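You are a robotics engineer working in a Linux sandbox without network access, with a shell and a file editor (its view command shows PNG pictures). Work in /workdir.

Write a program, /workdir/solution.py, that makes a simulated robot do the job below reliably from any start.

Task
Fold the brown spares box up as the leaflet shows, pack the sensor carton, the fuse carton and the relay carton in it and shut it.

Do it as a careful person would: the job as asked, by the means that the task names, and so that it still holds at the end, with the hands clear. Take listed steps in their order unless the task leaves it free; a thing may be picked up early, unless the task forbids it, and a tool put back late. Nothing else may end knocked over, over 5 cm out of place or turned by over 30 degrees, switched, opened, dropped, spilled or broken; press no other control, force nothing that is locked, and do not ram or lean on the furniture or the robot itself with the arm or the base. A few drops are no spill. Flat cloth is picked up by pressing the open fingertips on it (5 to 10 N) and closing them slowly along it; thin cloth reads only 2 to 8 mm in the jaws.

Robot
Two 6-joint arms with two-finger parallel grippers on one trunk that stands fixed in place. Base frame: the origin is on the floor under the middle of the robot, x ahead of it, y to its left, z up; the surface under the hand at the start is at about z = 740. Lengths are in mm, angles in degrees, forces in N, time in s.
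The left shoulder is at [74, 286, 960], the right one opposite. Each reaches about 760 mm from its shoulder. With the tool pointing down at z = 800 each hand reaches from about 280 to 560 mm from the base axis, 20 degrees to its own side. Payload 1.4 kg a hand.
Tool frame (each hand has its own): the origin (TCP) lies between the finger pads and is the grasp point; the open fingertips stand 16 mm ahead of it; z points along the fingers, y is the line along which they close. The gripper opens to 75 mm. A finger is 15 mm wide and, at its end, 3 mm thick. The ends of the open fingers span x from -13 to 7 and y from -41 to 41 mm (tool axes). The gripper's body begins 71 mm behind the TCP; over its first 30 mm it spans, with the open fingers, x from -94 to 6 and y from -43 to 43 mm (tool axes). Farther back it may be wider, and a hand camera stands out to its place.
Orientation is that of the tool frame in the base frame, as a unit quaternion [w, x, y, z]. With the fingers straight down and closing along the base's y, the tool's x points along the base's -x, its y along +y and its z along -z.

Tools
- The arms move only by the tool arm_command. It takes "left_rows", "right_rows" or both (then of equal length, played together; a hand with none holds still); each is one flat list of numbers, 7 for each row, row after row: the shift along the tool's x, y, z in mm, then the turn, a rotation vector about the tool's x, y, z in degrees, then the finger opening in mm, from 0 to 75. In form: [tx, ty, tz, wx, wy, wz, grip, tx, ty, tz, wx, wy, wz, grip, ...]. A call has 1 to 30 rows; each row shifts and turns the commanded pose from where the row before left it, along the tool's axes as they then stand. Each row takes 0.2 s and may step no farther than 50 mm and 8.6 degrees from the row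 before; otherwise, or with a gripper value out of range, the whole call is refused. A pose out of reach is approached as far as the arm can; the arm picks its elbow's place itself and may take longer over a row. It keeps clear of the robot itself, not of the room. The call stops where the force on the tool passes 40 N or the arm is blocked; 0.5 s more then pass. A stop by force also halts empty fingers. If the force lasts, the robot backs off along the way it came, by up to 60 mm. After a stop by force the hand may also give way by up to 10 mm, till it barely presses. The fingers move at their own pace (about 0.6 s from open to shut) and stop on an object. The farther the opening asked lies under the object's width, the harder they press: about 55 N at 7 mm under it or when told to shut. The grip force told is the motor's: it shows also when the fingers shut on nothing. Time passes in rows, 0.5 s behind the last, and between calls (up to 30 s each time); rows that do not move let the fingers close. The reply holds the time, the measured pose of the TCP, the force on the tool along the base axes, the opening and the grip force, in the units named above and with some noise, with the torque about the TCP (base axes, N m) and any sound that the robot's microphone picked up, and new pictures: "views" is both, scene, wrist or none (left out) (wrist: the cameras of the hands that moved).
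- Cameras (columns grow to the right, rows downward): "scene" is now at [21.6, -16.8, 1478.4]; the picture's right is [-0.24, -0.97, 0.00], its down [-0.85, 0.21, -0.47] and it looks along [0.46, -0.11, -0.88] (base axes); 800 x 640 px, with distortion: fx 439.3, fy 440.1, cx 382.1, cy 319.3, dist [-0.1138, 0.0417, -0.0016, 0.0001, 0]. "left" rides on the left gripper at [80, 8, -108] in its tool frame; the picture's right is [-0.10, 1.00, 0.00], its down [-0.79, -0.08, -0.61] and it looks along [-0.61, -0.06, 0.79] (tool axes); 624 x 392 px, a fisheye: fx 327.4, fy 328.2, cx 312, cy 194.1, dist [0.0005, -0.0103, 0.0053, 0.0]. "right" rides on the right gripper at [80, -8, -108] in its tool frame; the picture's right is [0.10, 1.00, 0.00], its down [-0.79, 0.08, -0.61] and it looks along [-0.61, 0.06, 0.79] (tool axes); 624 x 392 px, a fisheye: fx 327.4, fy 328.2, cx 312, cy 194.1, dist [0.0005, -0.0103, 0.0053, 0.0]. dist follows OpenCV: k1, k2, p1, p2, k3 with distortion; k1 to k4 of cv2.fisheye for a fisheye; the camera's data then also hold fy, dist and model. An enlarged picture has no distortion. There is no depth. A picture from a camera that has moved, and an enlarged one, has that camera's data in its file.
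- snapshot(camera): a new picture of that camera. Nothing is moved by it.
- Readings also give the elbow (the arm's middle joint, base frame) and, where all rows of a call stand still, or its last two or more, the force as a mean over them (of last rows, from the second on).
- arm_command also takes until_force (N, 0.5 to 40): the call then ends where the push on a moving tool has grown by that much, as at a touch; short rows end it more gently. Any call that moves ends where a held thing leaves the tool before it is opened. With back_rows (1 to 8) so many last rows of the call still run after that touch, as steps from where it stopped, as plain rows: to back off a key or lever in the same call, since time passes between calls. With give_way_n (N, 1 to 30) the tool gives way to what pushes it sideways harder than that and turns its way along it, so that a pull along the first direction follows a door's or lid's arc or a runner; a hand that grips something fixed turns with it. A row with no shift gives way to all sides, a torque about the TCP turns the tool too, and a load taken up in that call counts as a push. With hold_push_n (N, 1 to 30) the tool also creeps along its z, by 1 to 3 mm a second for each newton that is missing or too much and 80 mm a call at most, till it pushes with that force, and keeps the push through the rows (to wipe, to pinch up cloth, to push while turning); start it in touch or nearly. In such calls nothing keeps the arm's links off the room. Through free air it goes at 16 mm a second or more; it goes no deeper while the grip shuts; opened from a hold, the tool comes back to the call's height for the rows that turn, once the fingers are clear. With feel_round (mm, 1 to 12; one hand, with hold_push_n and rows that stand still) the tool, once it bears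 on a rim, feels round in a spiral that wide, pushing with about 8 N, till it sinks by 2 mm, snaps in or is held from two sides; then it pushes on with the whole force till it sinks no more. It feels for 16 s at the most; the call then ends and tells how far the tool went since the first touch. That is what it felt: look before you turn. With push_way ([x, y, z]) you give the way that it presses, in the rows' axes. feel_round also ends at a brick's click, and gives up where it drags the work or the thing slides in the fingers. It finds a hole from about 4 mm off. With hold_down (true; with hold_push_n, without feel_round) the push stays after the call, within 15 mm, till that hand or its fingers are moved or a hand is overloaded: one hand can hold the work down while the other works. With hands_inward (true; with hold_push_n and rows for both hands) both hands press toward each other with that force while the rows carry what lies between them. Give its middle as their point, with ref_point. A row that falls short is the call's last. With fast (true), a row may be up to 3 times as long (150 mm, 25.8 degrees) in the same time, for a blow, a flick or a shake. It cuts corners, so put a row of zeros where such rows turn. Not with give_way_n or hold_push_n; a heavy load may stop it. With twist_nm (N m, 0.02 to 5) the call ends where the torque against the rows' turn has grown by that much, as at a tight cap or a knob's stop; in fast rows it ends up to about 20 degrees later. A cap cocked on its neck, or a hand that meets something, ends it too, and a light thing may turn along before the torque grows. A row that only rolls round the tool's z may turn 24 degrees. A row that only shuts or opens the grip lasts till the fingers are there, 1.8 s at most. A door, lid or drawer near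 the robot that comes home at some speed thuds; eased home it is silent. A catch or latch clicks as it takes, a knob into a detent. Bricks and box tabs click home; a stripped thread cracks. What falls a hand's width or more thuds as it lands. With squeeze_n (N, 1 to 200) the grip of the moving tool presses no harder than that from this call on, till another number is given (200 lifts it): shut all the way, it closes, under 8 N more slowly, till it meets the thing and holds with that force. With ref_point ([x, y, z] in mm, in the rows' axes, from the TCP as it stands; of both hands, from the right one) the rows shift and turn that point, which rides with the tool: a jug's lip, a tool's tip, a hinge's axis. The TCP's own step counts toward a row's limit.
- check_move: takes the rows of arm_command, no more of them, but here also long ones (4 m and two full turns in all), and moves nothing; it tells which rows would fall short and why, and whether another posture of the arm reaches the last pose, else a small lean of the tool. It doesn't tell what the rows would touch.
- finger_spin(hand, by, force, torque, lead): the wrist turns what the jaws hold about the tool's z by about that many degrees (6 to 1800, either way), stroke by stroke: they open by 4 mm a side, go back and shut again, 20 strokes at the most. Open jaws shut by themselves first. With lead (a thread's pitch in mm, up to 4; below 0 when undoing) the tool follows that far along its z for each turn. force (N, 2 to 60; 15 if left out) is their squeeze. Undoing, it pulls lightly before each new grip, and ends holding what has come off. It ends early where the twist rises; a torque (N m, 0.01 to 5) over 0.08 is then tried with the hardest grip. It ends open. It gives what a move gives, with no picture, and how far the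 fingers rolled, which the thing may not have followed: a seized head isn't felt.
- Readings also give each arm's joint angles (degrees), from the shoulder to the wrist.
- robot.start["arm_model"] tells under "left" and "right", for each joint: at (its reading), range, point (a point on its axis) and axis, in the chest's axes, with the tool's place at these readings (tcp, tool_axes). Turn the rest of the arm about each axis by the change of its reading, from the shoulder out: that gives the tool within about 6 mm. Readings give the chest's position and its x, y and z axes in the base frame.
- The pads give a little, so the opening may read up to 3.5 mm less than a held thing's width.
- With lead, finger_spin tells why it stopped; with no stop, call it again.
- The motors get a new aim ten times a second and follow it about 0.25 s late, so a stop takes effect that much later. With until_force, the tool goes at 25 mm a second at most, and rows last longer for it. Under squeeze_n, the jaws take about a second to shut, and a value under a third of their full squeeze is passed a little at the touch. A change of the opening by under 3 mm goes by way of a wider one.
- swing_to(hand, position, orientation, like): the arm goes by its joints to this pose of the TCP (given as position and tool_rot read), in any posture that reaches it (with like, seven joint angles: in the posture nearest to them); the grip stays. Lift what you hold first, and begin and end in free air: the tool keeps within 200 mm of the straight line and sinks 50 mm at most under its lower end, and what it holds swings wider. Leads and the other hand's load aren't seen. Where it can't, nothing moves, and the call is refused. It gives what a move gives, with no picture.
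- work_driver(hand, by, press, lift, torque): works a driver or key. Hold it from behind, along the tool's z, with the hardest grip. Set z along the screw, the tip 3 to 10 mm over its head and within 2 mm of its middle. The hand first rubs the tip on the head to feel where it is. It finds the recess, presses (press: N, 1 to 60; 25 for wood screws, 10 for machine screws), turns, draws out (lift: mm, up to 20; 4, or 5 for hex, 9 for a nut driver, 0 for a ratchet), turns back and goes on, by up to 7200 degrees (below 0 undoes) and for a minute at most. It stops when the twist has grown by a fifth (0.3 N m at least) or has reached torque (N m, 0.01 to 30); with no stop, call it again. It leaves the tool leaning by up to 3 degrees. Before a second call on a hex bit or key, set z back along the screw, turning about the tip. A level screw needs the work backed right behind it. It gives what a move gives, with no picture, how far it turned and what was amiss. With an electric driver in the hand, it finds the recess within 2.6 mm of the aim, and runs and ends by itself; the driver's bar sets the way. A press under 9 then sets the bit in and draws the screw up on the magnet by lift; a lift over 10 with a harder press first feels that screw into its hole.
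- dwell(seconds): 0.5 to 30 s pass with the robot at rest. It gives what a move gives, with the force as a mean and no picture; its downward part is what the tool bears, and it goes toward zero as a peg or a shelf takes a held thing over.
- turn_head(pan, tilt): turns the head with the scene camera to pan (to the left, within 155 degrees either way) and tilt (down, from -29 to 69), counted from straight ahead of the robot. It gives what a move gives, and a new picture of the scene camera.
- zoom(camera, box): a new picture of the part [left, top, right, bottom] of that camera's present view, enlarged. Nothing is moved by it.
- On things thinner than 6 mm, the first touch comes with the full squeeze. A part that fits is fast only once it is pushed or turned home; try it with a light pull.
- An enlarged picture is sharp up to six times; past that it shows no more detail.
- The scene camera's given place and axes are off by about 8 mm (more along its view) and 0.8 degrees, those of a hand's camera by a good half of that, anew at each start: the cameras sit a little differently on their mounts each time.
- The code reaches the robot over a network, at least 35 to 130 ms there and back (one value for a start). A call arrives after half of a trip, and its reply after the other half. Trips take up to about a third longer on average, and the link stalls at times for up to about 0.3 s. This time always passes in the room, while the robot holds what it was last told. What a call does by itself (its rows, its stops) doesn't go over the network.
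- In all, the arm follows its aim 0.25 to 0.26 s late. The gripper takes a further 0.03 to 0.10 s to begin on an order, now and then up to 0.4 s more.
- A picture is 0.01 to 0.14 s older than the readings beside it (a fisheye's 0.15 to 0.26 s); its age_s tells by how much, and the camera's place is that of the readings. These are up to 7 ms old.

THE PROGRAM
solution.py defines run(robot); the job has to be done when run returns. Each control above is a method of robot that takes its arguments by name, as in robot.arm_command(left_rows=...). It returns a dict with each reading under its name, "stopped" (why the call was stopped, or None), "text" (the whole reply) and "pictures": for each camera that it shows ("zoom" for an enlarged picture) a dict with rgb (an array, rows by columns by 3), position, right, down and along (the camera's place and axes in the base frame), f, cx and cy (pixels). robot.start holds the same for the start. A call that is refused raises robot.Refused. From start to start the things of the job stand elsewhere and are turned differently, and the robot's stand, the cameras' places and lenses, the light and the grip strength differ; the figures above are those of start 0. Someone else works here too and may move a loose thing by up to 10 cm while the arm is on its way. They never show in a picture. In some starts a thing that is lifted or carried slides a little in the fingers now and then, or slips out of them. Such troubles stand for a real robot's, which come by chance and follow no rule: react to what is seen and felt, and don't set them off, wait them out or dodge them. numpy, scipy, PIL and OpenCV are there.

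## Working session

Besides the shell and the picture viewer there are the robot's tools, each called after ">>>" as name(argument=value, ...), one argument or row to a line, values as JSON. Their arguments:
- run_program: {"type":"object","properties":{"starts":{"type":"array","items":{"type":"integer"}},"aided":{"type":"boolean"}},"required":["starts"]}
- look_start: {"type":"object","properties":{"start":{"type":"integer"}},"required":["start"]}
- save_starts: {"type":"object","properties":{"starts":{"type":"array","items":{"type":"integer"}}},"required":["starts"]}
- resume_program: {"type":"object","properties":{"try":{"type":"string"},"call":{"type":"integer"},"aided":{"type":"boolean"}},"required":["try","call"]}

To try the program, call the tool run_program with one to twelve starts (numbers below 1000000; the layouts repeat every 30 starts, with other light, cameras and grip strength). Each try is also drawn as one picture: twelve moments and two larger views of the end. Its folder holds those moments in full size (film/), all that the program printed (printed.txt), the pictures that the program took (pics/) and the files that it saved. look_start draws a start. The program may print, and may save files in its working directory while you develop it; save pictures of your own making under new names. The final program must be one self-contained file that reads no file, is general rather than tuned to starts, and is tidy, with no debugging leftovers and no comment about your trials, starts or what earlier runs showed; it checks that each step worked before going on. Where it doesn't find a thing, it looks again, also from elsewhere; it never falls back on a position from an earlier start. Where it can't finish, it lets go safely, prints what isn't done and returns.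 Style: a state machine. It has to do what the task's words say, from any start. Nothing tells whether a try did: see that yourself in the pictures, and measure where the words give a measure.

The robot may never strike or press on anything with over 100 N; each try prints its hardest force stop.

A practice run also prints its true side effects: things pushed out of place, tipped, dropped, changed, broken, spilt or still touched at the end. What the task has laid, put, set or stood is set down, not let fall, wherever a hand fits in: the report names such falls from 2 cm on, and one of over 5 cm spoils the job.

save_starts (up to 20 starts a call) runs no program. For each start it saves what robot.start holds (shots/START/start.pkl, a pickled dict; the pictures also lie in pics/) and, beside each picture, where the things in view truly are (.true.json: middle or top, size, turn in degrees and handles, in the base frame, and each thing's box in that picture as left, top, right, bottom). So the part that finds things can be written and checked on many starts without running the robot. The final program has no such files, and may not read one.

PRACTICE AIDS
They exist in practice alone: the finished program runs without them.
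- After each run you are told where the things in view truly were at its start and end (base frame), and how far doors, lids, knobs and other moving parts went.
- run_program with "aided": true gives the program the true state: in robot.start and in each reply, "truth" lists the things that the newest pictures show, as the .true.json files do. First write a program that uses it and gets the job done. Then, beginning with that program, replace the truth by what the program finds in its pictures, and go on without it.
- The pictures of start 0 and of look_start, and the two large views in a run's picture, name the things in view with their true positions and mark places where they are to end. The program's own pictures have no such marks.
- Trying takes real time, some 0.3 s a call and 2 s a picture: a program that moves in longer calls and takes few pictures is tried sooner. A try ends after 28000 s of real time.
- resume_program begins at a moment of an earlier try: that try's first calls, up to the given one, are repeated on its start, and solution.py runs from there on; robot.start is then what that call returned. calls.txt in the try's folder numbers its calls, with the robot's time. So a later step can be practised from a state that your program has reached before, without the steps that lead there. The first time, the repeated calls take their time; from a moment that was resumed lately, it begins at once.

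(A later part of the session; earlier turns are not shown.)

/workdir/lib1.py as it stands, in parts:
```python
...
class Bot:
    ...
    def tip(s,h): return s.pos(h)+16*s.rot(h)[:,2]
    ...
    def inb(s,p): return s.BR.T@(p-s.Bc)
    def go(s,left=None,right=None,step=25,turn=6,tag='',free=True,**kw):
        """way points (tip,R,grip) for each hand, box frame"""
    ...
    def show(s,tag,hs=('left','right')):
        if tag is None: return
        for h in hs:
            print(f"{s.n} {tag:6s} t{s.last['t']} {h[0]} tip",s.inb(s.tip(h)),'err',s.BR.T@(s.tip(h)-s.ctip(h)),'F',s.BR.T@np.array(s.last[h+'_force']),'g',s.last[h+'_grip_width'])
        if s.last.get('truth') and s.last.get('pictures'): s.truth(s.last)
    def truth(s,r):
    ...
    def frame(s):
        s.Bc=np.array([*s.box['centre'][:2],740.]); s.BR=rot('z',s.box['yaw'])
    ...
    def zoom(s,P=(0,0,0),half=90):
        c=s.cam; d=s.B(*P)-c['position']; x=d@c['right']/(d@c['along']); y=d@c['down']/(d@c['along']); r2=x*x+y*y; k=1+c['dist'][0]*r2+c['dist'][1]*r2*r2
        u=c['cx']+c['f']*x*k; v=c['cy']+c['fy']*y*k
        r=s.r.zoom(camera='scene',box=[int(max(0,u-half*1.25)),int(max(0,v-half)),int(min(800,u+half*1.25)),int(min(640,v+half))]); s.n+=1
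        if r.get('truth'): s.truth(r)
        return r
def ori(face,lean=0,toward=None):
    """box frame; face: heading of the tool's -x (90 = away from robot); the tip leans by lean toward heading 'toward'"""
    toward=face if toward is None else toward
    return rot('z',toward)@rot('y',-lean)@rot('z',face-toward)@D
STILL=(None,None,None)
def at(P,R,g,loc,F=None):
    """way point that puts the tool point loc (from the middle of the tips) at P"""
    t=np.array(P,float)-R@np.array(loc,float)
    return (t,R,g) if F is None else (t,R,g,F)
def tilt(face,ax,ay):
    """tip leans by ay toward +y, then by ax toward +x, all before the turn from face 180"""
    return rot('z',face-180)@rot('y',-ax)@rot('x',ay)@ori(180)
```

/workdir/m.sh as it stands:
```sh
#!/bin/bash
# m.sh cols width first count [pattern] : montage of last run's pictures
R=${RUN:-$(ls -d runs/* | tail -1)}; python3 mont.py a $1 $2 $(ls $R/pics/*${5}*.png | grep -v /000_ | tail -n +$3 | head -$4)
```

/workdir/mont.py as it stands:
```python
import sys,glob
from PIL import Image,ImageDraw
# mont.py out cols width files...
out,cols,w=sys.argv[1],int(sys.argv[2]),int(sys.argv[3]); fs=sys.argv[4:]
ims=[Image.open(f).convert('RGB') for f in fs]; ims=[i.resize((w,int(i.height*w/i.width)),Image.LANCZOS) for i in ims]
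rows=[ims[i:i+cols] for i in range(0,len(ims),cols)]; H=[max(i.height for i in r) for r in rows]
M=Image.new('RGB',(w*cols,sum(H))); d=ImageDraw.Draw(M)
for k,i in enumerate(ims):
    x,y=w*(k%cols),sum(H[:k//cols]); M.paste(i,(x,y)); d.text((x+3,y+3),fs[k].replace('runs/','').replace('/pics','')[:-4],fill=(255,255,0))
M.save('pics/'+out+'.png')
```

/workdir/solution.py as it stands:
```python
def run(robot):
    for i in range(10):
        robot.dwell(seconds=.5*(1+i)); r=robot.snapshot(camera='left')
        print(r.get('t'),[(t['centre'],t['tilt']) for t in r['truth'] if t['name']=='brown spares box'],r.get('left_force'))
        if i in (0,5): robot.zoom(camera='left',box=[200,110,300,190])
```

View /workdir/pics/a.png

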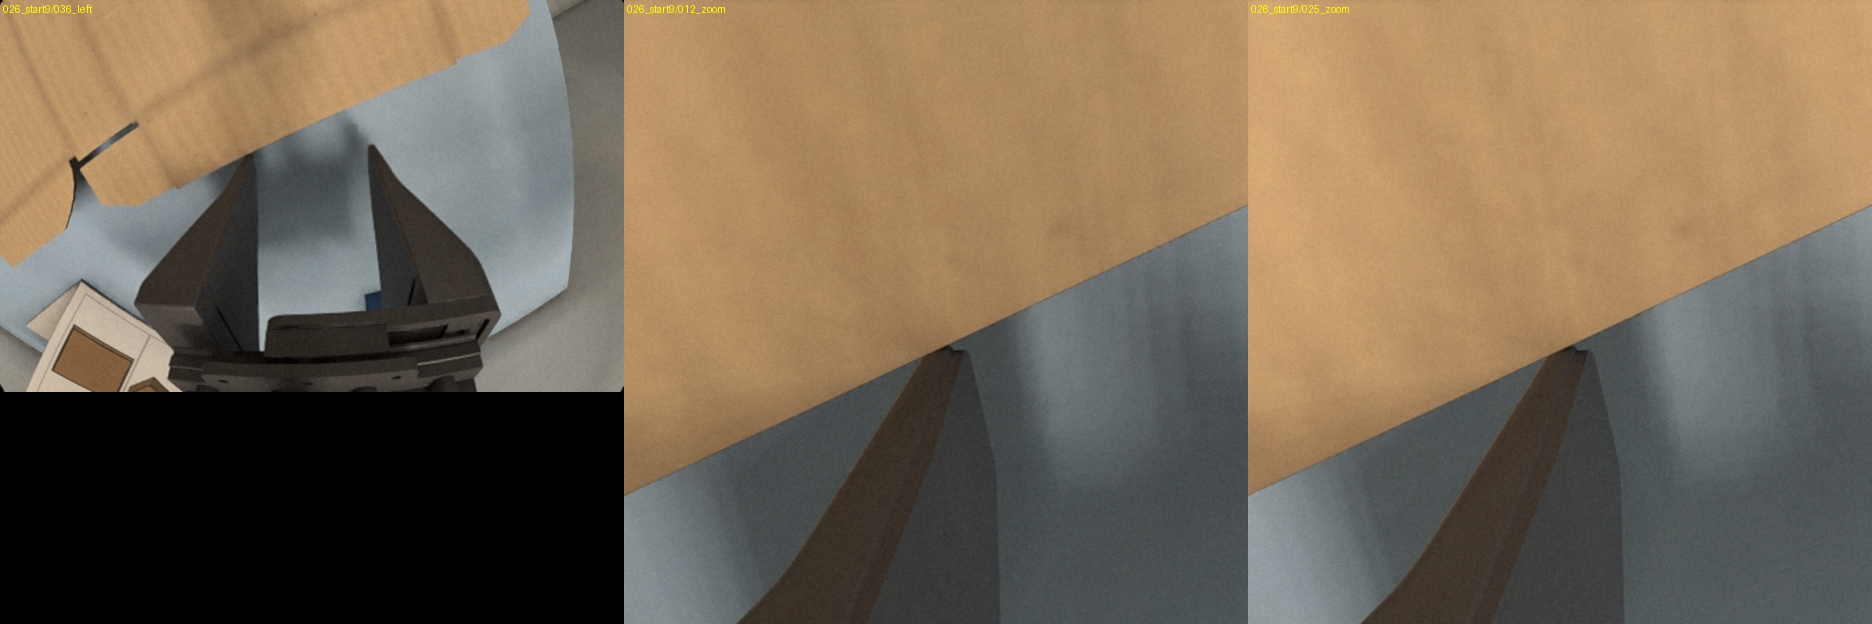

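```bash
cd /workdir && cat > e5.py <<'E'
def run(robot):
    b=Bot(robot); H=ori(150,20); g=50; A=(6,-g/2-1.5,0); X=-139.8; Y=30
    R=tilt(160,0,-5)
    b.go(left=at([X-8,Y,30],R,g,A),right=([127,34,30],H,0),tag=None)
    b.go(left=[at([X-6,Y,0],R,g,A),at([X-6,Y,0],R,g,A,[0,0,-6])],right=[([127,34,3],H,0),([127,34,3],H,0,[0,0,-10])],tag=None,step=8)
    b.go(left=at([X-6,Y,0],R,g,A,[8,0,-6]),right=([117,34,3],H,0,[-10,0,-10]),tag='drag',step=5,views='wrist')
    b.frame(); F=[13,0,0]
    b.go(left=at([X,Y,0],R,g,A,[14,0,-3]),right=(None,None,None,[-12,0,-16]),tag='load',step=5)
    b.go(left=[at([X,Y,0],R,g,A,[14,0,-1]),at([X,Y,0],R,g,A,[14,0,0]),at([X,Y,8],R,g,A,F)],tag=None,step=2)
    b.go(left=[at([X+3,Y,45],R,g,A,F)],tag='lift',step=10,views='wrist')
    for ax,ay in ((0,7),(0,18),(0,30),(8,30),(15,30)):
        R=tilt(160,ax,ay); b.go(left=at([X+3,Y,45],R,g,A,F),tag='roll',views='wrist',turn=3)
    R=tilt(180,15,30); b.go(left=at([X+3,Y,45],R,g,A,F),tag='yaw0',views='wrist',turn=3)
    B=(6,g/2+1.5,-(g+3)*np.tan(np.radians(30))); PB=at([X+3,Y,45],R,g,A)[0]+R@B
    R=tilt(188,15,30); b.go(left=at(PB,R,g,B,F),tag='yaw+',views='wrist',turn=3)
    R=tilt(188,25,38); b.go(left=at(PB,R,g,B,F),tag='lean',views='wrist')
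    R=ori(90,50,0); b.go(left=at(PB,R,g,(6,g/2,B[2]),[5,0,0]),tag='spin',views='both')
E
cat lib1.py e5.py > solution.py
```

```text
(no output)
```

>>> run_program(
  starts=[9],
  aided=true,
)

```text
start 9: the program ran to its end; ended at 26 s after 15 calls; force stops 0; side effects: spares box right side is still touched; picture: runs/027_start9/film.png
truly, at the start (base frame, mm): brown spares box middle [382.0, -9.0, 741.0], turned -100.0 degrees; sensor carton middle [440.0, 360.0, 752.0], turned -113.0 degrees; brown spares box inside top [383.0, -9.0, 743.0], turned -100.0 degrees; fuse carton middle [457.0, -315.0, 750.0], turned -175.0 degrees; relay carton middle [311.0, -227.0, 753.0], turned 16.0 degrees; brown spares box left front ear middle [312.0, 126.0, 741.0], turned to 0.0 degrees (shut 90.0, open 0.0); brown spares box front wall middle [292.0, 7.0, 741.0], turned to -0.0 degrees (shut 90.0, open 0.0); brown spares box left side middle [403.0, 110.0, 741.0], turned to 0.0 degrees (shut 90.0, open 0.0); brown spares box wall top middle [270.0, 11.0, 741.0], turned to -0.0 degrees (shut 90.0, open 0.0); brown spares box inner wall middle [249.0, 15.0, 741.0], turned to -0.0 degrees (shut 90.0, open 0.0); brown spares box left back ear middle [491.0, 94.0, 741.0], turned to 0.0 degrees (shut 90.0, open 0.0); brown spares box back wall middle [471.0, -24.0, 741.0], turned to -0.0 degrees (shut 90.0, open 0.0); brown spares box right front ear middle [271.0, -111.0, 741.0], turned to 0.0 degrees (shut 90.0, open 0.0); brown spares box right side middle [361.0, -127.0, 741.0], turned to 0.0 degrees (shut 90.0, open 0.0); brown spares box right back ear middle [449.0, -143.0, 741.0], turned to 0.0 degrees (shut 90.0, open 0.0); brown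 spares box left lid wing middle [577.0, 70.0, 741.0], turned to 0.0 degrees (shut 90.0, open 0.0)
truly, at the end (base frame, mm): brown spares box middle [385.0, 4.0, 741.0], turned -100.0 degrees; sensor carton middle [440.0, 360.0, 752.0], turned -113.0 degrees; brown spares box inside top [387.0, 4.0, 743.0], turned -100.0 degrees; fuse carton middle [457.0, -315.0, 750.0], turned -175.0 degrees; relay carton middle [311.0, -227.0, 753.0], turned 16.0 degrees; brown spares box right side middle [364.0, -114.0, 741.0], turned to -0.1 degrees (shut 90.0, open 0.0); brown spares box right back ear middle [453.0, -130.0, 742.0], turned to 0.3 degrees (shut 90.0, open 0.0); brown spares box left side middle [406.0, 123.0, 742.0], turned to 0.9 degrees (shut 90.0, open 0.0); brown spares box left front ear middle [316.0, 139.0, 742.0], turned to -0.1 degrees (shut 90.0, open 0.0); brown spares box right front ear middle [274.0, -98.0, 742.0], turned to 0.2 degrees (shut 90.0, open 0.0); brown spares box left back ear middle [495.0, 107.0, 742.0], turned to 0.0 degrees (shut 90.0, open 0.0); brown spares box front wall middle [296.0, 20.0, 742.0], turned to -0.0 degrees (shut 90.0, open 0.0); brown spares box back wall middle [474.0, -11.0, 741.0], turned to 0.0 degrees (shut 90.0, open 0.0); brown spares box wall top middle [274.0, 24.0, 742.0], turned to -0.0 degrees (shut 90.0, open 0.0); brown spares box right lid wing middle [542.0, -136.0, 742.0], turned to 1.1 degrees (shut 90.0, open 0.0); brown spares box inner wall middle [252.0, 28.0, 742.0], turned to -0.0 degrees (shut 90.0, open 0.0)
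truly, parts that move: brown spares box left front ear turns from 90 (shut) to 0 (open) degrees: 0 at the start, -0.1 to 0 on the way, -0.1 at the end; brown spares box front wall turns from 90 (shut) to 0 (open) degrees: -0 at the start, -0 to 0.1 on the way, -0 at the end; brown spares box left side turns from 90 (shut) to 0 (open) degrees: 0 at the start, 0 to 1 on the way, 0.9 at the end; brown spares box wall top turns from 90 (shut) to 0 (open) degrees: -0 at the start, -0 to -0 on the way, -0 at the end; brown spares box inner wall turns from 90 (shut) to 0 (open) degrees: -0 at the start, -0 to -0 on the way, -0 at the end; brown spares box left back ear turns from 90 (shut) to 0 (open) degrees: 0 at the start, 0 to 0.1 on the way, 0 at the end; brown spares box back wall turns from 90 (shut) to 0 (open) degrees: -0 at the start, -0 to 2.6 on the way, 0 at the end; brown spares box right front ear turns from 90 (shut) to 0 (open) degrees: 0 at the start, 0 to 0.2 on the way, 0.2 at the end
       box [382, -9, 741] -100 tilt 0
3 drag   t6.2 l tip [-158.5    6.7    1.6] err [ 2.  -0.6 -0.7] F [-7.6 -2.3 10.3] g 49.7
3 drag   t6.2 r tip [111.1  28.8   2.7] err [-5.9 -5.2 -0.3] F [ 8.1 -3.2  9.1] g 0.0
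       box [384, 2, 741] -100 tilt 0
4 load   t7.2 l tip [-146.8    7.2    2.4] err [ 7.6 -0.1  0. ] F [-6.3  1.1  3.8] g 49.8
4 load   t7.2 r tip [120.8  28.2   2.3] err [-7.4 -5.8 -0.7] F [ 9.  -3.7 12.3] g 0.0
6 lift   t10.5 l tip [-143.2    7.    46.1] err [ 8.2 -0.2 -1.3] F [-7.2 -0.9 -2.4] g 49.8
       BW=2 RS=10 box [384, 1, 759] -100 tilt 10
7 roll   t12.1 l tip [-143.7    8.1   42.2] err [7.8 0.8 0.4] F [-4.2  5.2 -1.4] g 49.9
       BW=3 RLW=1 RS=10 box [384, 1, 759] -100 tilt 10
8 roll   t13.6 l tip [-143.7    8.7   37.7] err [7.4 0.4 0.9] F [-4.2  5.6 -1.8] g 49.9
       BW=2 RLW=1 RS=10 box [384, 1, 759] -100 tilt 10
9 roll   t15.0 l tip [-119.3   -2.2   35.1] err [ 31.  -12.7   3.3] F [-0.3  3.9 -2.7] g 50.1
       RLW=1 box [385, 3, 741] -100 tilt 0
10 roll   t16.3 l tip [-114.2    1.5   39.8] err [34.3 -8.4  8.8] F [ 1.2 -5.   2.2] g 50.1
11 roll   t17.5 l tip [-113.9   -1.5   38.5] err [ 33.  -10.8   7.8] F [ 0.9 -4.1  1.4] g 50.1
12 yaw0   t19.5 l tip [-100.9   -7.    37.3] err [ 38.2 -14.    6.6] F [-0.3  3.3 -2.5] g 50.1
       RLW=1 box [385, 4, 741] -100 tilt 0
13 yaw+   t20.7 l tip [-105.    -4.5   37.8] err [ 39.5 -10.9   7.2] F [-1.4  3.1 -2.7] g 50.1
14 lean   t22.0 l tip [-109.1  -13.1   32.8] err [ 35.4 -21.   -2.6] F [0.7 0.6 2.2] g 50.1
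15 spin   t26.1 l tip [-85.3 -22.   51.4] err [12.   3.2  7. ] F [ 1.  -4.5  2.2] g 50.1
```

```bash
cd /workdir && cat > e5.py <<'E'
def run(robot):
    b=Bot(robot); H=ori(150,20); X=-139.8; Y=35
    def A(P,R,g,F=None): return at(P,R,g,(6,-g/2-1.5,0),F)
    R=tilt(165,0,14)
    b.go(left=A([X-8,Y,30],R,0),right=([129,34,30],H,0),tag=None)
    b.go(left=[A([X-6,Y,0],R,0),A([X-6,Y,0],R,0,[0,0,-6])],right=[([129,34,3],H,0),([129,34,3],H,0,[0,0,-10])],tag=None,step=8)
    b.go(left=A([X-6,Y,0],R,0,[8,0,-6]),right=([119,34,3],H,0,[-10,0,-10]),tag='drag',step=5,views='wrist')
    b.frame(); F=[13,0,0]; P=[X+3,Y,45]
    b.go(left=A([X,Y,0],R,0,[14,0,-3]),right=(None,None,None,[-12,0,-14]),tag='load',step=5)
    b.go(left=[A([X,Y,0],R,0,[14,0,-1]),A([X,Y,0],R,0,[14,0,0]),A([X,Y,8],R,0,F)],tag=None,step=2)
    b.go(left=[A(P,R,0,F)],tag='lift',step=10,views='wrist')
    b.go(left=[A(P,R,g,F) for g in range(7,75,7)],tag='open',step=10,views='wrist'); g=70
    R=tilt(180,0,14); b.go(left=A(P,R,g,F),tag='yaw0',views='wrist',turn=3)
    B=(6,g/2+1.5,-(g+3)*np.tan(np.radians(14))); PB=A(P,R,g)[0]+R@B
    R=tilt(188,0,14); b.go(left=at(PB,R,g,B,F),tag='yaw+',views='wrist',turn=3)
    R=tilt(188,25,30); b.go(left=at(PB,R,g,B,[8,0,0]),tag='lean',views='wrist')
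    R=ori(90,50,0); b.go(left=at(PB,R,g,(6,g/2,B[2]),[5,0,0]),tag='spin',views='both')
    b.go(left=[at(PB,R,g,(6,g/2,B[2])) for g in range(60,20,-10)],right=[(None,None,None,[0,0,-3])]*3+[(b.inb(b.tip('right'))+[20,0,40],H,0)],tag='close',views='both')
    def w(a,r=20,g=0,h=10):
        return ([-101.5-r*np.cos(np.radians(a)),PB[1]+6,h+r*np.sin(np.radians(a))],ori(90,90-a,0),g)
    b.go(left=[at(PB+[0,0,10],R,g,(6,g/2,B[2])) for g in (20,10,0,0,0)],right=([250,0,100],H,0),tag='pinch',views='both')
    for top in (60,90,110):
        b.go(left=[w(top-25),STILL,STILL,STILL,w(top)],tag=f'{top}',views='wrist')
        b.go(left=[w(top-20,h=3),w(top-20,g=40,h=3),STILL,STILL],tag='rel',views='wrist')
    robot.dwell(seconds=20); b.go(left=[STILL],tag='wait',views='wrist')
E
cat lib1.py e5.py > solution.py
```

```text
(no output)
```

>>> run_program(
  starts=[9],
  aided=true,
)

```text
start 9: the program ran to its end; ended at 63 s after 21 calls; force stops 0; side effects: none; picture: runs/028_start9/film.png
truly, at the start (base frame, mm): brown spares box middle [382.0, -9.0, 741.0], turned -100.0 degrees; sensor carton middle [440.0, 360.0, 752.0], turned -113.0 degrees; brown spares box inside top [383.0, -9.0, 743.0], turned -100.0 degrees; fuse carton middle [457.0, -315.0, 750.0], turned -175.0 degrees; relay carton middle [311.0, -227.0, 753.0], turned 16.0 degrees; brown spares box left front ear middle [312.0, 126.0, 741.0], turned to 0.0 degrees (shut 90.0, open 0.0); brown spares box front wall middle [292.0, 7.0, 741.0], turned to -0.0 degrees (shut 90.0, open 0.0); brown spares box left side middle [403.0, 110.0, 741.0], turned to 0.0 degrees (shut 90.0, open 0.0); brown spares box wall top middle [270.0, 11.0, 741.0], turned to -0.0 degrees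 (shut 90.0, open 0.0); brown spares box inner wall middle [249.0, 15.0, 741.0], turned to -0.0 degrees (shut 90.0, open 0.0); brown spares box left back ear middle [491.0, 94.0, 741.0], turned to 0.0 degrees (shut 90.0, open 0.0); brown spares box back wall middle [471.0, -24.0, 741.0], turned to -0.0 degrees (shut 90.0, open 0.0); brown spares box right front ear middle [271.0, -111.0, 741.0], turned to 0.0 degrees (shut 90.0, open 0.0); brown spares box right side middle [361.0, -127.0, 741.0], turned to 0.0 degrees (shut 90.0, open 0.0); brown spares box right back ear middle [449.0, -143.0, 741.0], turned to 0.0 degrees (shut 90.0, open 0.0); brown spares box left lid wing middle [577.0, 70.0, 741.0], turned to 0.0 degrees (shut 90.0, open 0.0)
truly, at the end (base frame, mm): brown spares box middle [385.0, 9.0, 742.0], turned -100.0 degrees; sensor carton middle [440.0, 360.0, 752.0], turned -113.0 degrees; brown spares box inside top [387.0, 9.0, 743.0], turned -100.0 degrees; fuse carton middle [457.0, -315.0, 750.0], turned -175.0 degrees; relay carton middle [311.0, -227.0, 753.0], turned 16.0 degrees; brown spares box left side middle [406.0, 128.0, 742.0], turned to -0.0 degrees (shut 90.0, open 0.0); brown spares box left front ear middle [316.0, 143.0, 742.0], turned to 0.1 degrees (shut 90.0, open 0.0); brown spares box front wall middle [296.0, 25.0, 742.0], turned to 0.0 degrees (shut 90.0, open 0.0); brown spares box left back ear middle [495.0, 112.0, 742.0], turned to 0.1 degrees (shut 90.0, open 0.0); brown spares box wall top middle [274.0, 29.0, 742.0], turned to 0.0 degrees (shut 90.0, open 0.0); brown spares box inner wall middle [252.0, 32.0, 742.0], turned to -0.0 degrees (shut 90.0, open 0.0); brown spares box back wall middle [475.0, -6.0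, 742.0], turned to -0.0 degrees (shut 90.0, open 0.0); brown spares box right side middle [365.0, -110.0, 742.0], turned to -0.0 degrees (shut 90.0, open 0.0); brown spares box right front ear middle [274.0, -94.0, 742.0], turned to 0.1 degrees (shut 90.0, open 0.0); brown spares box right back ear middle [453.0, -125.0, 742.0], turned to 0.2 degrees (shut 90.0, open 0.0); brown spares box left lid wing middle [581.0, 88.0, 742.0], turned to 0.0 degrees (shut 90.0, open 0.0)
truly, parts that move: brown spares box left front ear turns from 90 (shut) to 0 (open) degrees: 0 at the start, 0 to 0.1 on the way, 0.1 at the end; brown spares box front wall turns from 90 (shut) to 0 (open) degrees: -0 at the start, -0 to -0 on the way, 0 at the end; brown spares box left side turns from 90 (shut) to 0 (open) degrees: 0 at the start, 0 to 0.1 on the way, -0 at the end; brown spares box wall top turns from 90 (shut) to 0 (open) degrees: -0 at the start, -0 to -0 on the way, 0 at the end; brown spares box inner wall turns from 90 (shut) to 0 (open) degrees: -0 at the start, -0 to -0 on the way, -0 at the end; brown spares box left back ear turns from 90 (shut) to 0 (open) degrees: 0 at the start, 0 to 0.1 on the way, 0.1 at the end; brown spares box back wall turns from 90 (shut) to 0 (open) degrees: -0 at the start, -0 to 0.1 on the way, -0 at the end; brown spares box right front ear turns from 90 (shut) to 0 (open) degrees: 0 at the start, 0 to 0.1 on the way, 0.1 at the end
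       box [382, -9, 741] -100 tilt 0
3 drag   t5.9 l tip [-150.1   33.     1.2] err [ 1.9 -2.2  1.5] F [-8.6 -2.6 13.5] g 0.0
3 drag   t5.9 r tip [110.8  29.5   2.7] err [-8.2 -4.5 -0.3] F [ 6.1 -2.6  6.5] g 0.0
       box [385, 3, 741] -100 tilt 0
4 load   t6.9 l tip [-137.    32.5    1.9] err [ 9.  -2.7  2.2] F [-7.2 -2.   6.1] g 0.0
4 load   t6.9 r tip [122.1  28.1   2.4] err [-9.2 -5.  -0.6] F [ 6.4 -1.9  9.8] g 0.0
6 lift   t10.2 l tip [-97.1  32.1  52.7] err [45.8 -3.1  8.1] F [ 0.3 -1.1 -3.4] g 0.0
       box [385, 8, 741] -100 tilt 0
7 open   t12.8 l tip [-110.6   -2.8   44.2] err [41.1 -5.1  8. ] F [ 0.9  5.  -0.6] g 69.9
8 yaw0   t14.4 l tip [-101.1   -3.3   45.7] err [41.7 -2.9  9.6] F [-0.3  5.4 -1.2] g 69.9
       box [385, 9, 741] -100 tilt 0
9 yaw+   t15.7 l tip [-106.5   -4.2   45.4] err [41.8 -2.6  9.2] F [-0.3  4.9 -1.4] g 69.9
10 lean   t17.3 l tip [-130.4  -19.2   38.3] err [ 18.5 -18.4  -6.4] F [-0.2  0.4  1.9] g 69.9
11 spin   t21.3 l tip [-89.4 -31.2  66.6] err [11.   3.   6.5] F [ 0.5 -4.6  1.4] g 69.9
       box [386, 10, 741] -100 tilt 0
12 close  t23.4 l tip [-112.9  -34.1   46.6] err [0.3 0.1 1.8] F [ 3.  -4.5  1.5] g 30.0
12 close  t23.4 r tip [126.9  33.6  46.8] err [-7.9  5.3  4.4] F [-1.2 -1.2 -1.1] g 0.0
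       box [385, 9, 742] -100 tilt 0
13 pinch  t26.1 l tip [-123.4  -33.9   44.2] err [-0.5  0.4  0.9] F [ 2.2 -5.2  1.9] g 0.0
13 pinch  t26.1 r tip [249.4  -1.2 101.1] err [-0.6 -1.2  1.1] F [-1.7  3.1  0. ] g 0.0
14 60     t28.6 l tip [-106.9  -37.    28.2] err [ 4.6 -2.8  0.8] F [-0.3 -0.6 -3.7] g 0.0
15 rel    t31.0 l tip [-117.7  -33.3   17.1] err [-0.9  1.   1.3] F [ 1.7 -4.2  2.4] g 40.0
16 90     t34.3 l tip [-96.2 -33.2  31.8] err [5.3 1.  1.8] F [-2.9 -5.3  1.4] g 0.0
17 rel    t36.7 l tip [-109.1  -34.9   19. ] err [-0.8 -0.7 -2.8] F [0.8 2.5 1.4] g 40.0
18 110    t39.6 l tip [-88.6 -31.3  28.3] err [ 6.   3.  -0.5] F [-3.  -5.3  0.8] g 0.0
19 rel    t41.8 l tip [-101.9  -33.9   20.9] err [-0.4  0.3 -2.1] F [ 2.8  6.2 -1.9] g 40.0
20 wait   t63.3 l tip [-103.   -34.3   21.5] err [-1.5 -0.1 -1.5] F [ 2.1  3.8 -1.5] g 40.0
```

```bash
cd /workdir && cat > e5.py <<'E'
def run(robot):
    b=Bot(robot); H=ori(90,35,180); X=-139.8; Y=35; g=40
    def A(P,R,g,F=None): return at(P,R,g,(0,g/2,0),F)
    R=ori(90,12,0)
    b.go(left=A([X-8,Y,30],R,g),right=([115,Y,30],H,0),tag=None)
    b.go(left=[A([X-6,Y,0],R,g),A([X-6,Y,0],R,g,[0,0,-6])],right=[([115,Y,3],H,0),([115,Y,3],H,0,[0,0,-10])],tag=None,step=8)
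    b.go(left=A([X-6,Y,0],R,g,[6,0,-6]),right=([105,Y,3],H,0,[-10,0,-10]),tag='drag',step=5,views='wrist')
    b.frame()
    b.go(left=A([X,Y,0],R,g,[10,0,-3]),right=(None,None,None,[-8,0,-16]),tag='load',step=5)
    def w(a,l,N=10,T=0,r=241):
        c,s=np.cos(np.radians(a)),np.sin(np.radians(a))
        return A([101.5-r*c,Y,r*s],ori(90,l,0),g,[N*c+T*s,0,-N*s+T*c])
    b.go(left=[w(0,12),w(.5,12),w(1,12),w(2,12),w(5,12),w(10,12)],tag='lift',views='wrist')
    for a,l in ((20,20),(30,28),(40,36),(50,44),(60,52),(70,60)):
        b.go(left=[w(a-5,l-4,T=a/25),w(a,l,T=a/25)],tag=f'a{a}',step=12,views='wrist')
    b.go(left=[w(a,45,3) for a in (65,60,55,50,45,40)]+[w(40,45,0,r=300)],tag='back',views='wrist')
    robot.dwell(seconds=20); b.go(left=[STILL],tag='wait',views='both')
E
cat lib1.py e5.py > solution.py
```

```text
(no output)
```

>>> run_program(
  starts=[9],
  aided=true,
)

```text
start 9: the program ran to its end; ended at 42 s after 14 calls; force stops 0; side effects: spares box right side is still touched; picture: runs/029_start9/film.png
truly, at the start (base frame, mm): brown spares box middle [382.0, -9.0, 741.0], turned -100.0 degrees; sensor carton middle [440.0, 360.0, 752.0], turned -113.0 degrees; brown spares box inside top [383.0, -9.0, 743.0], turned -100.0 degrees; fuse carton middle [457.0, -315.0, 750.0], turned -175.0 degrees; relay carton middle [311.0, -227.0, 753.0], turned 16.0 degrees; brown spares box left front ear middle [312.0, 126.0, 741.0], turned to 0.0 degrees (shut 90.0, open 0.0); brown spares box front wall middle [292.0, 7.0, 741.0], turned to -0.0 degrees (shut 90.0, open 0.0); brown spares box left side middle [403.0, 110.0, 741.0], turned to 0.0 degrees (shut 90.0, open 0.0); brown spares box wall top middle [270.0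, 11.0, 741.0], turned to -0.0 degrees (shut 90.0, open 0.0); brown spares box inner wall middle [249.0, 15.0, 741.0], turned to -0.0 degrees (shut 90.0, open 0.0); brown spares box left back ear middle [491.0, 94.0, 741.0], turned to 0.0 degrees (shut 90.0, open 0.0); brown spares box back wall middle [471.0, -24.0, 741.0], turned to -0.0 degrees (shut 90.0, open 0.0); brown spares box right front ear middle [271.0, -111.0, 741.0], turned to 0.0 degrees (shut 90.0, open 0.0); brown spares box right side middle [361.0, -127.0, 741.0], turned to 0.0 degrees (shut 90.0, open 0.0); brown spares box right back ear middle [449.0, -143.0, 741.0], turned to 0.0 degrees (shut 90.0, open 0.0); brown spares box left lid wing middle [577.0, 70.0, 741.0], turned to 0.0 degrees (shut 90.0, open 0.0)
truly, at the end (base frame, mm): brown spares box middle [383.0, 5.0, 741.0], turned -100.0 degrees; sensor carton middle [440.0, 360.0, 752.0], turned -113.0 degrees; brown spares box inside top [385.0, 5.0, 743.0], turned -100.0 degrees; fuse carton middle [457.0, -315.0, 750.0], turned -175.0 degrees; relay carton middle [311.0, -227.0, 753.0], turned 16.0 degrees; brown spares box right side middle [363.0, -114.0, 741.0], turned to 0.0 degrees (shut 90.0, open 0.0); brown spares box right back ear middle [452.0, -129.0, 742.0], turned to 0.2 degrees (shut 90.0, open 0.0); brown spares box right front ear middle [273.0, -99.0, 742.0], turned to 0.0 degrees (shut 90.0, open 0.0); brown spares box back wall middle [473.0, -10.0, 741.0], turned to 0.1 degrees (shut 90.0, open 0.0); brown spares box right lid wing middle [541.0, -135.0, 742.0], turned to 0.0 degrees (shut 90.0, open 0.0); brown spares box front wall middle [294.0, 20.0, 742.0], turned to 0.0 degrees (shut 90.0, open 0.0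); brown spares box wall top middle [272.0, 24.0, 742.0], turned to -0.0 degrees (shut 90.0, open 0.0); brown spares box lid middle [557.0, -25.0, 742.0], turned to -0.0 degrees (shut 90.0, open 0.0); brown spares box inner wall middle [250.0, 27.0, 742.0], turned to -0.0 degrees (shut 90.0, open 0.0); brown spares box left side middle [403.0, 124.0, 742.0], turned to -0.0 degrees (shut 90.0, open 0.0); brown spares box left back ear middle [492.0, 108.0, 742.0], turned to 0.0 degrees (shut 90.0, open 0.0)
truly, parts that move: brown spares box left front ear turns from 90 (shut) to 0 (open) degrees: 0 at the start, 0 to 0 on the way, 0 at the end; brown spares box front wall turns from 90 (shut) to 0 (open) degrees: -0 at the start, -0 to -0 on the way, 0 at the end; brown spares box left side turns from 90 (shut) to 0 (open) degrees: 0 at the start, 0 to 0 on the way, -0 at the end; brown spares box wall top turns from 90 (shut) to 0 (open) degrees: -0 at the start, -0 to -0 on the way, -0 at the end; brown spares box inner wall turns from 90 (shut) to 0 (open) degrees: -0 at the start, -0 to -0 on the way, -0 at the end; brown spares box left back ear turns from 90 (shut) to 0 (open) degrees: 0 at the start, 0 to 0 on the way, 0 at the end; brown spares box back wall turns from 90 (shut) to 0 (open) degrees: -0 at the start, -0 to 0.1 on the way, 0.1 at the end; brown spares box right front ear turns from 90 (shut) to 0 (open) degrees: 0 at the start, 0 to 0 on the way, 0 at the end
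       box [382, -9, 741] -100 tilt 0
3 drag   t5.9 l tip [-123.6   34.3    3.8] err [ 2.6 -0.7 -0.4] F [-5.8 -0.8  7.9] g 40.2
3 drag   t5.9 r tip [97.1 30.   1.9] err [-7.9 -5.  -1.1] F [ 5.5 -2.9  7.8] g 0.0
       box [383, 3, 742] -100 tilt 0
4 load   t6.9 l tip [-111.6   36.3    5.3] err [8.7 1.3 1.1] F [-3.5  6.9  1.5] g 40.3
4 load   t6.9 r tip [108.3  31.2   0.8] err [-8.7 -4.9 -2.2] F [ 5.  -3.9 12.1] g 0.0
5 lift   t8.7 l tip [-80.2  33.1  45.5] err [36.  -1.9 -0.6] F [-1.4 -0.9 -1.6] g 40.0
6 a20    t10.2 l tip [-76.9  28.7  84.7] err [29.3 -6.3 -4.6] F [ 1.4 -0.4 -2.6] g 40.0
       box [383, 4, 742] -100 tilt 0
7 a30    t11.7 l tip [-65.1  26.7 122.4] err [24.4 -8.3 -7.5] F [ 1.1 -0.6 -2.1] g 40.0
8 a40    t13.2 l tip [-46.5  25.6 152.6] err [ 20.4  -9.4 -14.1] F [ 0.1 -0.4 -3.8] g 40.0
9 a50    t14.6 l tip [-24.4  27.2 179.1] err [ 14.6  -7.8 -19.4] F [-0.9 -0.6 -2.4] g 40.0
10 a60    t16.0 l tip [  2.   26.6 195.4] err [  8.7  -8.4 -29. ] F [-0.6  9.3  0. ] g 40.0
11 a70    t17.4 l tip [ 34.8  27.3 206.3] err [  5.7  -7.7 -37.5] F [-0.4  9.3 -0.3] g 40.0
12 back   t20.3 l tip [-114.8   41.1  210. ] err [-0.6  6.1  3. ] F [ 2.1 -7.3 -1.4] g 40.0
13 wait   t41.7 l tip [-116.2   37.   209.3] err [-2.1  2.   2.3] F [ 1.1 -5.4 -1.2] g 40.0
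       box [383, 5, 741] -100 tilt 0
```

```bash
cd /workdir && cat >> lib1.py <<'E'
def project(c,P):
    d=np.asarray(P,float)-c['position']; X,Y,Z=d@c['right'],d@c['down'],d@c['along']
    m=c.get('model'); k=c.get('dist')
    if m=='fisheye':
        r=np.hypot(X,Y)+1e-9; t=np.arctan2(r,Z); t2=t*t; s=t*(1+t2*(k[0]+t2*(k[1]+t2*(k[2]+t2*k[3]))))/r; x,y=X*s,Y*s
    else:
        x,y=X/Z,Y/Z
        if m:
            r2=x*x+y*y; s=1+r2*(k[0]+r2*(k[1]+r2*k[4])); x,y=x*s+2*k[2]*x*y+k[3]*(r2+2*x*x),y*s+k[2]*(r2+2*y*y)+2*k[3]*x*y
    return np.stack([c['cx']+c['f']*x,c['cy']+c.get('fy',c['f'])*y],-1)
def tipzoom(b,h,y,half=32):
    s=1 if h=='left' else -1
    c=dict(position=np.array([80,8*s,-108]),right=np.array([-.1*s,1,0]),down=np.array([-.79,-.08*s,-.61]),along=np.array([-.61,-.06*s,.79]),f=327,cx=312,cy=194,model='fisheye',dist=[0,0,0,0])
    u,v=project(c,[5,y,14]); r=b.r.zoom(camera=h,box=[int(u-half*1.6),int(v-half),int(u+half*1.6),int(v+half)]); b.n+=1
    if r.get('truth'): b.truth(r)
E
cat > e5.py <<'E'
def run(robot):
    b=Bot(robot); H=ori(90,25,180); X=-139.8; Y=35; g=40
    def A(P,R,g,F=None): return at(P,R,g,(0,g/2,0),F)
    for lean in (12,25,40,4):
        R=ori(90,lean,0); print('LEAN',lean)
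        b.go(left=A([X-8,Y,20],R,g),right=([125,Y,20],H,0),tag=None)
        b.go(left=[A([X-3,Y,0],R,g),A([X-3,Y,0],R,g,[0,0,-6])],right=[([125,Y,3],H,0),([125,Y,3],H,0,[0,0,-10])],tag=None,step=8)
        tipzoom(b,'left',20)
        b.go(left=A([X-3,Y,0],R,g,[4,0,-6]),right=([118,Y,3],H,0,[-10,0,-10]),tag=None,step=5); b.show('drag',['left'])
        tipzoom(b,'left',20)
        b.go(left=[A([X-3,Y,0],R,g,[10,0,-f]) for f in (6,6,5,4,3)],right=(None,None,None,[-8,0,-16]),tag=None,step=5); b.show('load',['left'])
        tipzoom(b,'left',20)
        b.go(left=[A([X-3,Y,0],R,g,[10,0,-f]) for f in (2,1,0)],tag='off')
        tipzoom(b,'left',20)
        b.go(left=A([X-3,Y,15],R,g,[10,0,0]),step=3,tag='up')
        tipzoom(b,'left',20)
        b.go(left=[A([X-3,Y,15],R,g),A([X-20,Y,20],R,g)],right=[([118,Y,3],H,0,[0,0,-6]),([128,Y,3],H,0,[4,0,-6]),([128,Y,3],H,0),([128,Y,20],H,0)],tag=None,views='wrist'); b.truth(b.last); b.frame()
E
cat lib1.py e5.py > solution.py
```

```text
(no output)
```

>>> run_program(
  starts=[9],
  aided=true,
)

```text
start 9: the program ran to its end; ended at 45 s after 48 calls; force stops 0; side effects: none; picture: runs/030_start9/film.png
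truly, at the start (base frame, mm): brown spares box middle [382.0, -9.0, 741.0], turned -100.0 degrees; sensor carton middle [440.0, 360.0, 752.0], turned -113.0 degrees; brown spares box inside top [383.0, -9.0, 743.0], turned -100.0 degrees; fuse carton middle [457.0, -315.0, 750.0], turned -175.0 degrees; relay carton middle [311.0, -227.0, 753.0], turned 16.0 degrees; brown spares box left front ear middle [312.0, 126.0, 741.0], turned to 0.0 degrees (shut 90.0, open 0.0); brown spares box front wall middle [292.0, 7.0, 741.0], turned to -0.0 degrees (shut 90.0, open 0.0); brown spares box left side middle [403.0, 110.0, 741.0], turned to 0.0 degrees (shut 90.0, open 0.0); brown spares box wall top middle [270.0, 11.0, 741.0], turned to -0.0 degrees (shut 90.0, open 0.0); brown spares box inner wall middle [249.0, 15.0, 741.0], turned to -0.0 degrees (shut 90.0, open 0.0); brown spares box left back ear middle [491.0, 94.0, 741.0], turned to 0.0 degrees (shut 90.0, open 0.0); brown spares box back wall middle [471.0, -24.0, 741.0], turned to -0.0 degrees (shut 90.0, open 0.0); brown spares box right front ear middle [271.0, -111.0, 741.0], turned to 0.0 degrees (shut 90.0, open 0.0); brown spares box right side middle [361.0, -127.0, 741.0], turned to 0.0 degrees (shut 90.0, open 0.0); brown spares box right back ear middle [449.0, -143.0, 741.0], turned to 0.0 degrees (shut 90.0, open 0.0); brown spares box left lid wing middle [577.0, 70.0, 741.0], turned to 0.0 degrees (shut 90.0, open 0.0)
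truly, at the end (base frame, mm): brown spares box middle [382.0, -26.0, 741.0], turned -99.0 degrees; sensor carton middle [440.0, 360.0, 752.0], turned -113.0 degrees; brown spares box inside top [384.0, -26.0, 743.0], turned -99.0 degrees; fuse carton middle [457.0, -315.0, 750.0], turned -175.0 degrees; relay carton middle [311.0, -227.0, 753.0], turned 16.0 degrees; brown spares box right side middle [362.0, -145.0, 742.0], turned to 0.0 degrees (shut 90.0, open 0.0); brown spares box left side middle [402.0, 93.0, 742.0], turned to 0.1 degrees (shut 90.0, open 0.0); brown spares box right back ear middle [451.0, -159.0, 742.0], turned to 0.3 degrees (shut 90.0, open 0.0); brown spares box left back ear middle [490.0, 78.0, 742.0], turned to 0.1 degrees (shut 90.0, open 0.0); brown spares box right front ear middle [272.0, -130.0, 742.0], turned to 0.1 degrees (shut 90.0, open 0.0); brown spares box left front ear middle [311.0, 108.0, 742.0], turned to 0.1 degrees (shut 90.0, open 0.0); brown spares box back wall middle [472.0, -41.0, 741.0], turned to 0.0 degrees (shut 90.0, open 0.0); brown spares box right lid wing middle [540.0, -165.0, 742.0], turned to 0.3 degrees (shut 90.0, open 0.0); brown spares box left lid wing middle [576.0, 55.0, 742.0], turned to -0.0 degrees (shut 90.0, open 0.0); brown spares box front wall middle [292.0, -11.0, 742.0], turned to 0.0 degrees (shut 90.0, open 0.0); brown spares box lid middle [556.0, -55.0, 742.0], turned to 0.0 degrees (shut 90.0, open 0.0)
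truly, parts that move: brown spares box left front ear turns from 90 (shut) to 0 (open) degrees: 0 at the start, 0 to 0.1 on the way, 0.1 at the end; brown spares box front wall turns from 90 (shut) to 0 (open) degrees: -0 at the start, -0 to 0.1 on the way, 0 at the end; brown spares box left side turns from 90 (shut) to 0 (open) degrees: 0 at the start, 0 to 0.1 on the way, 0.1 at the end; brown spares box wall top turns from 90 (shut) to 0 (open) degrees: -0 at the start, -0 to -0 on the way, -0 at the end; brown spares box inner wall turns from 90 (shut) to 0 (open) degrees: -0 at the start, -0 to -0 on the way, -0 at the end; brown spares box left back ear turns from 90 (shut) to 0 (open) degrees: 0 at the start, 0 to 0.1 on the way, 0.1 at the end; brown spares box back wall turns from 90 (shut) to 0 (open) degrees: -0 at the start, -0 to 0.7 on the way, 0 at the end; brown spares box right front ear turns from 90 (shut) to 0 (open) degrees: 0 at the start, 0 to 0.1 on the way, 0.1 at the end
       box [382, -9, 741] -100 tilt 0
LEAN 12
4 drag   t5.7 l tip [-121.5   33.8    3.8] err [ 1.8 -1.2 -0.4] F [-3.4  1.4  6.8] g 40.0
       box [384, 1, 742] -100 tilt 0
6 load   t7.4 l tip [-118.9   34.     4.4] err [ 4.3 -1.   0.3] F [-8.1  0.7  7.9] g 40.4
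       box [384, 0, 742] -100 tilt 0
8 off    t8.8 l tip [-119.    34.2    4.8] err [ 4.2 -0.8  0.7] F [-8.   0.8  4.1] g 40.6
10 up     t10.5 l tip [-119.1   33.9   15.9] err [ 4.1 -1.1 -3.2] F [-7.7 -0.5 -3.1] g 40.6
       RS=2 box [384, 0, 746] -100 tilt 2
       box [382, -12, 742] -100 tilt 0
LEAN 25
16 drag   t16.2 l tip [-123.6   33.7    7.9] err [ 1.1 -1.3 -0.5] F [-5.1 -0.8  7.3] g 40.0
       box [384, -3, 742] -100 tilt 0
18 load   t18.0 l tip [-121.1   33.3    8.4] err [ 3.6 -1.7 -0. ] F [-9.7  1.8  6.7] g 40.3
20 off    t19.3 l tip [-121.1   33.3    8.9] err [ 3.5 -1.7  0.5] F [-9.1 -1.1  3.5] g 40.4
22 up     t21.0 l tip [-89.9  26.2  28.4] err [34.8 -8.8  4.9] F [-0.4 -0.2 -2.3] g 40.0
       box [382, -15, 742] -99 tilt 0
LEAN 40
28 drag   t26.7 l tip [-126.    33.4   11.5] err [ 1.5 -1.6 -1.4] F [-3.9  2.6  6.6] g 39.9
       box [384, -6, 742] -99 tilt 0
30 load   t28.5 l tip [-123.8   33.3   12.2] err [ 3.7 -1.7 -0.6] F [-9.2  1.7  5.5] g 40.2
       box [384, -7, 742] -99 tilt 0
32 off    t29.8 l tip [-123.8   33.1   13. ] err [ 3.7 -1.9  0.2] F [-9.6 -1.5  4. ] g 40.3
34 up     t31.5 l tip [-97.1  23.3  30.8] err [ 30.4 -11.7   2.9] F [-0.6 -1.  -3.6] g 40.0
       box [384, -7, 741] -99 tilt 0
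       box [382, -18, 742] -99 tilt 0
LEAN 4
       box [382, -18, 741] -99 tilt 0
40 drag   t38.1 l tip [-121.2   35.     0.7] err [ 1.6 -0.  -0.7] F [-3.1 -1.5  7.2] g 39.9
       box [384, -13, 741] -99 tilt 0
42 load   t39.8 l tip [-114.2   34.8    1.3] err [ 8.6 -0.2 -0.1] F [-6.7 -0.8  5. ] g 40.3
44 off    t41.2 l tip [-114.3   34.8    2. ] err [ 8.6 -0.2  0.6] F [-4.8  4.   3.2] g 40.4
46 up     t42.9 l tip [-114.1   35.    12.9] err [ 8.7 -0.  -3.5] F [-6.5  0.5 -3.8] g 40.4
       RS=2 box [384, -13, 745] -99 tilt 2
       box [382, -26, 741] -99 tilt 0
```

```bash
cd /workdir && ./m.sh 5 380 1 20 zoom
```

```text
(no output)
```

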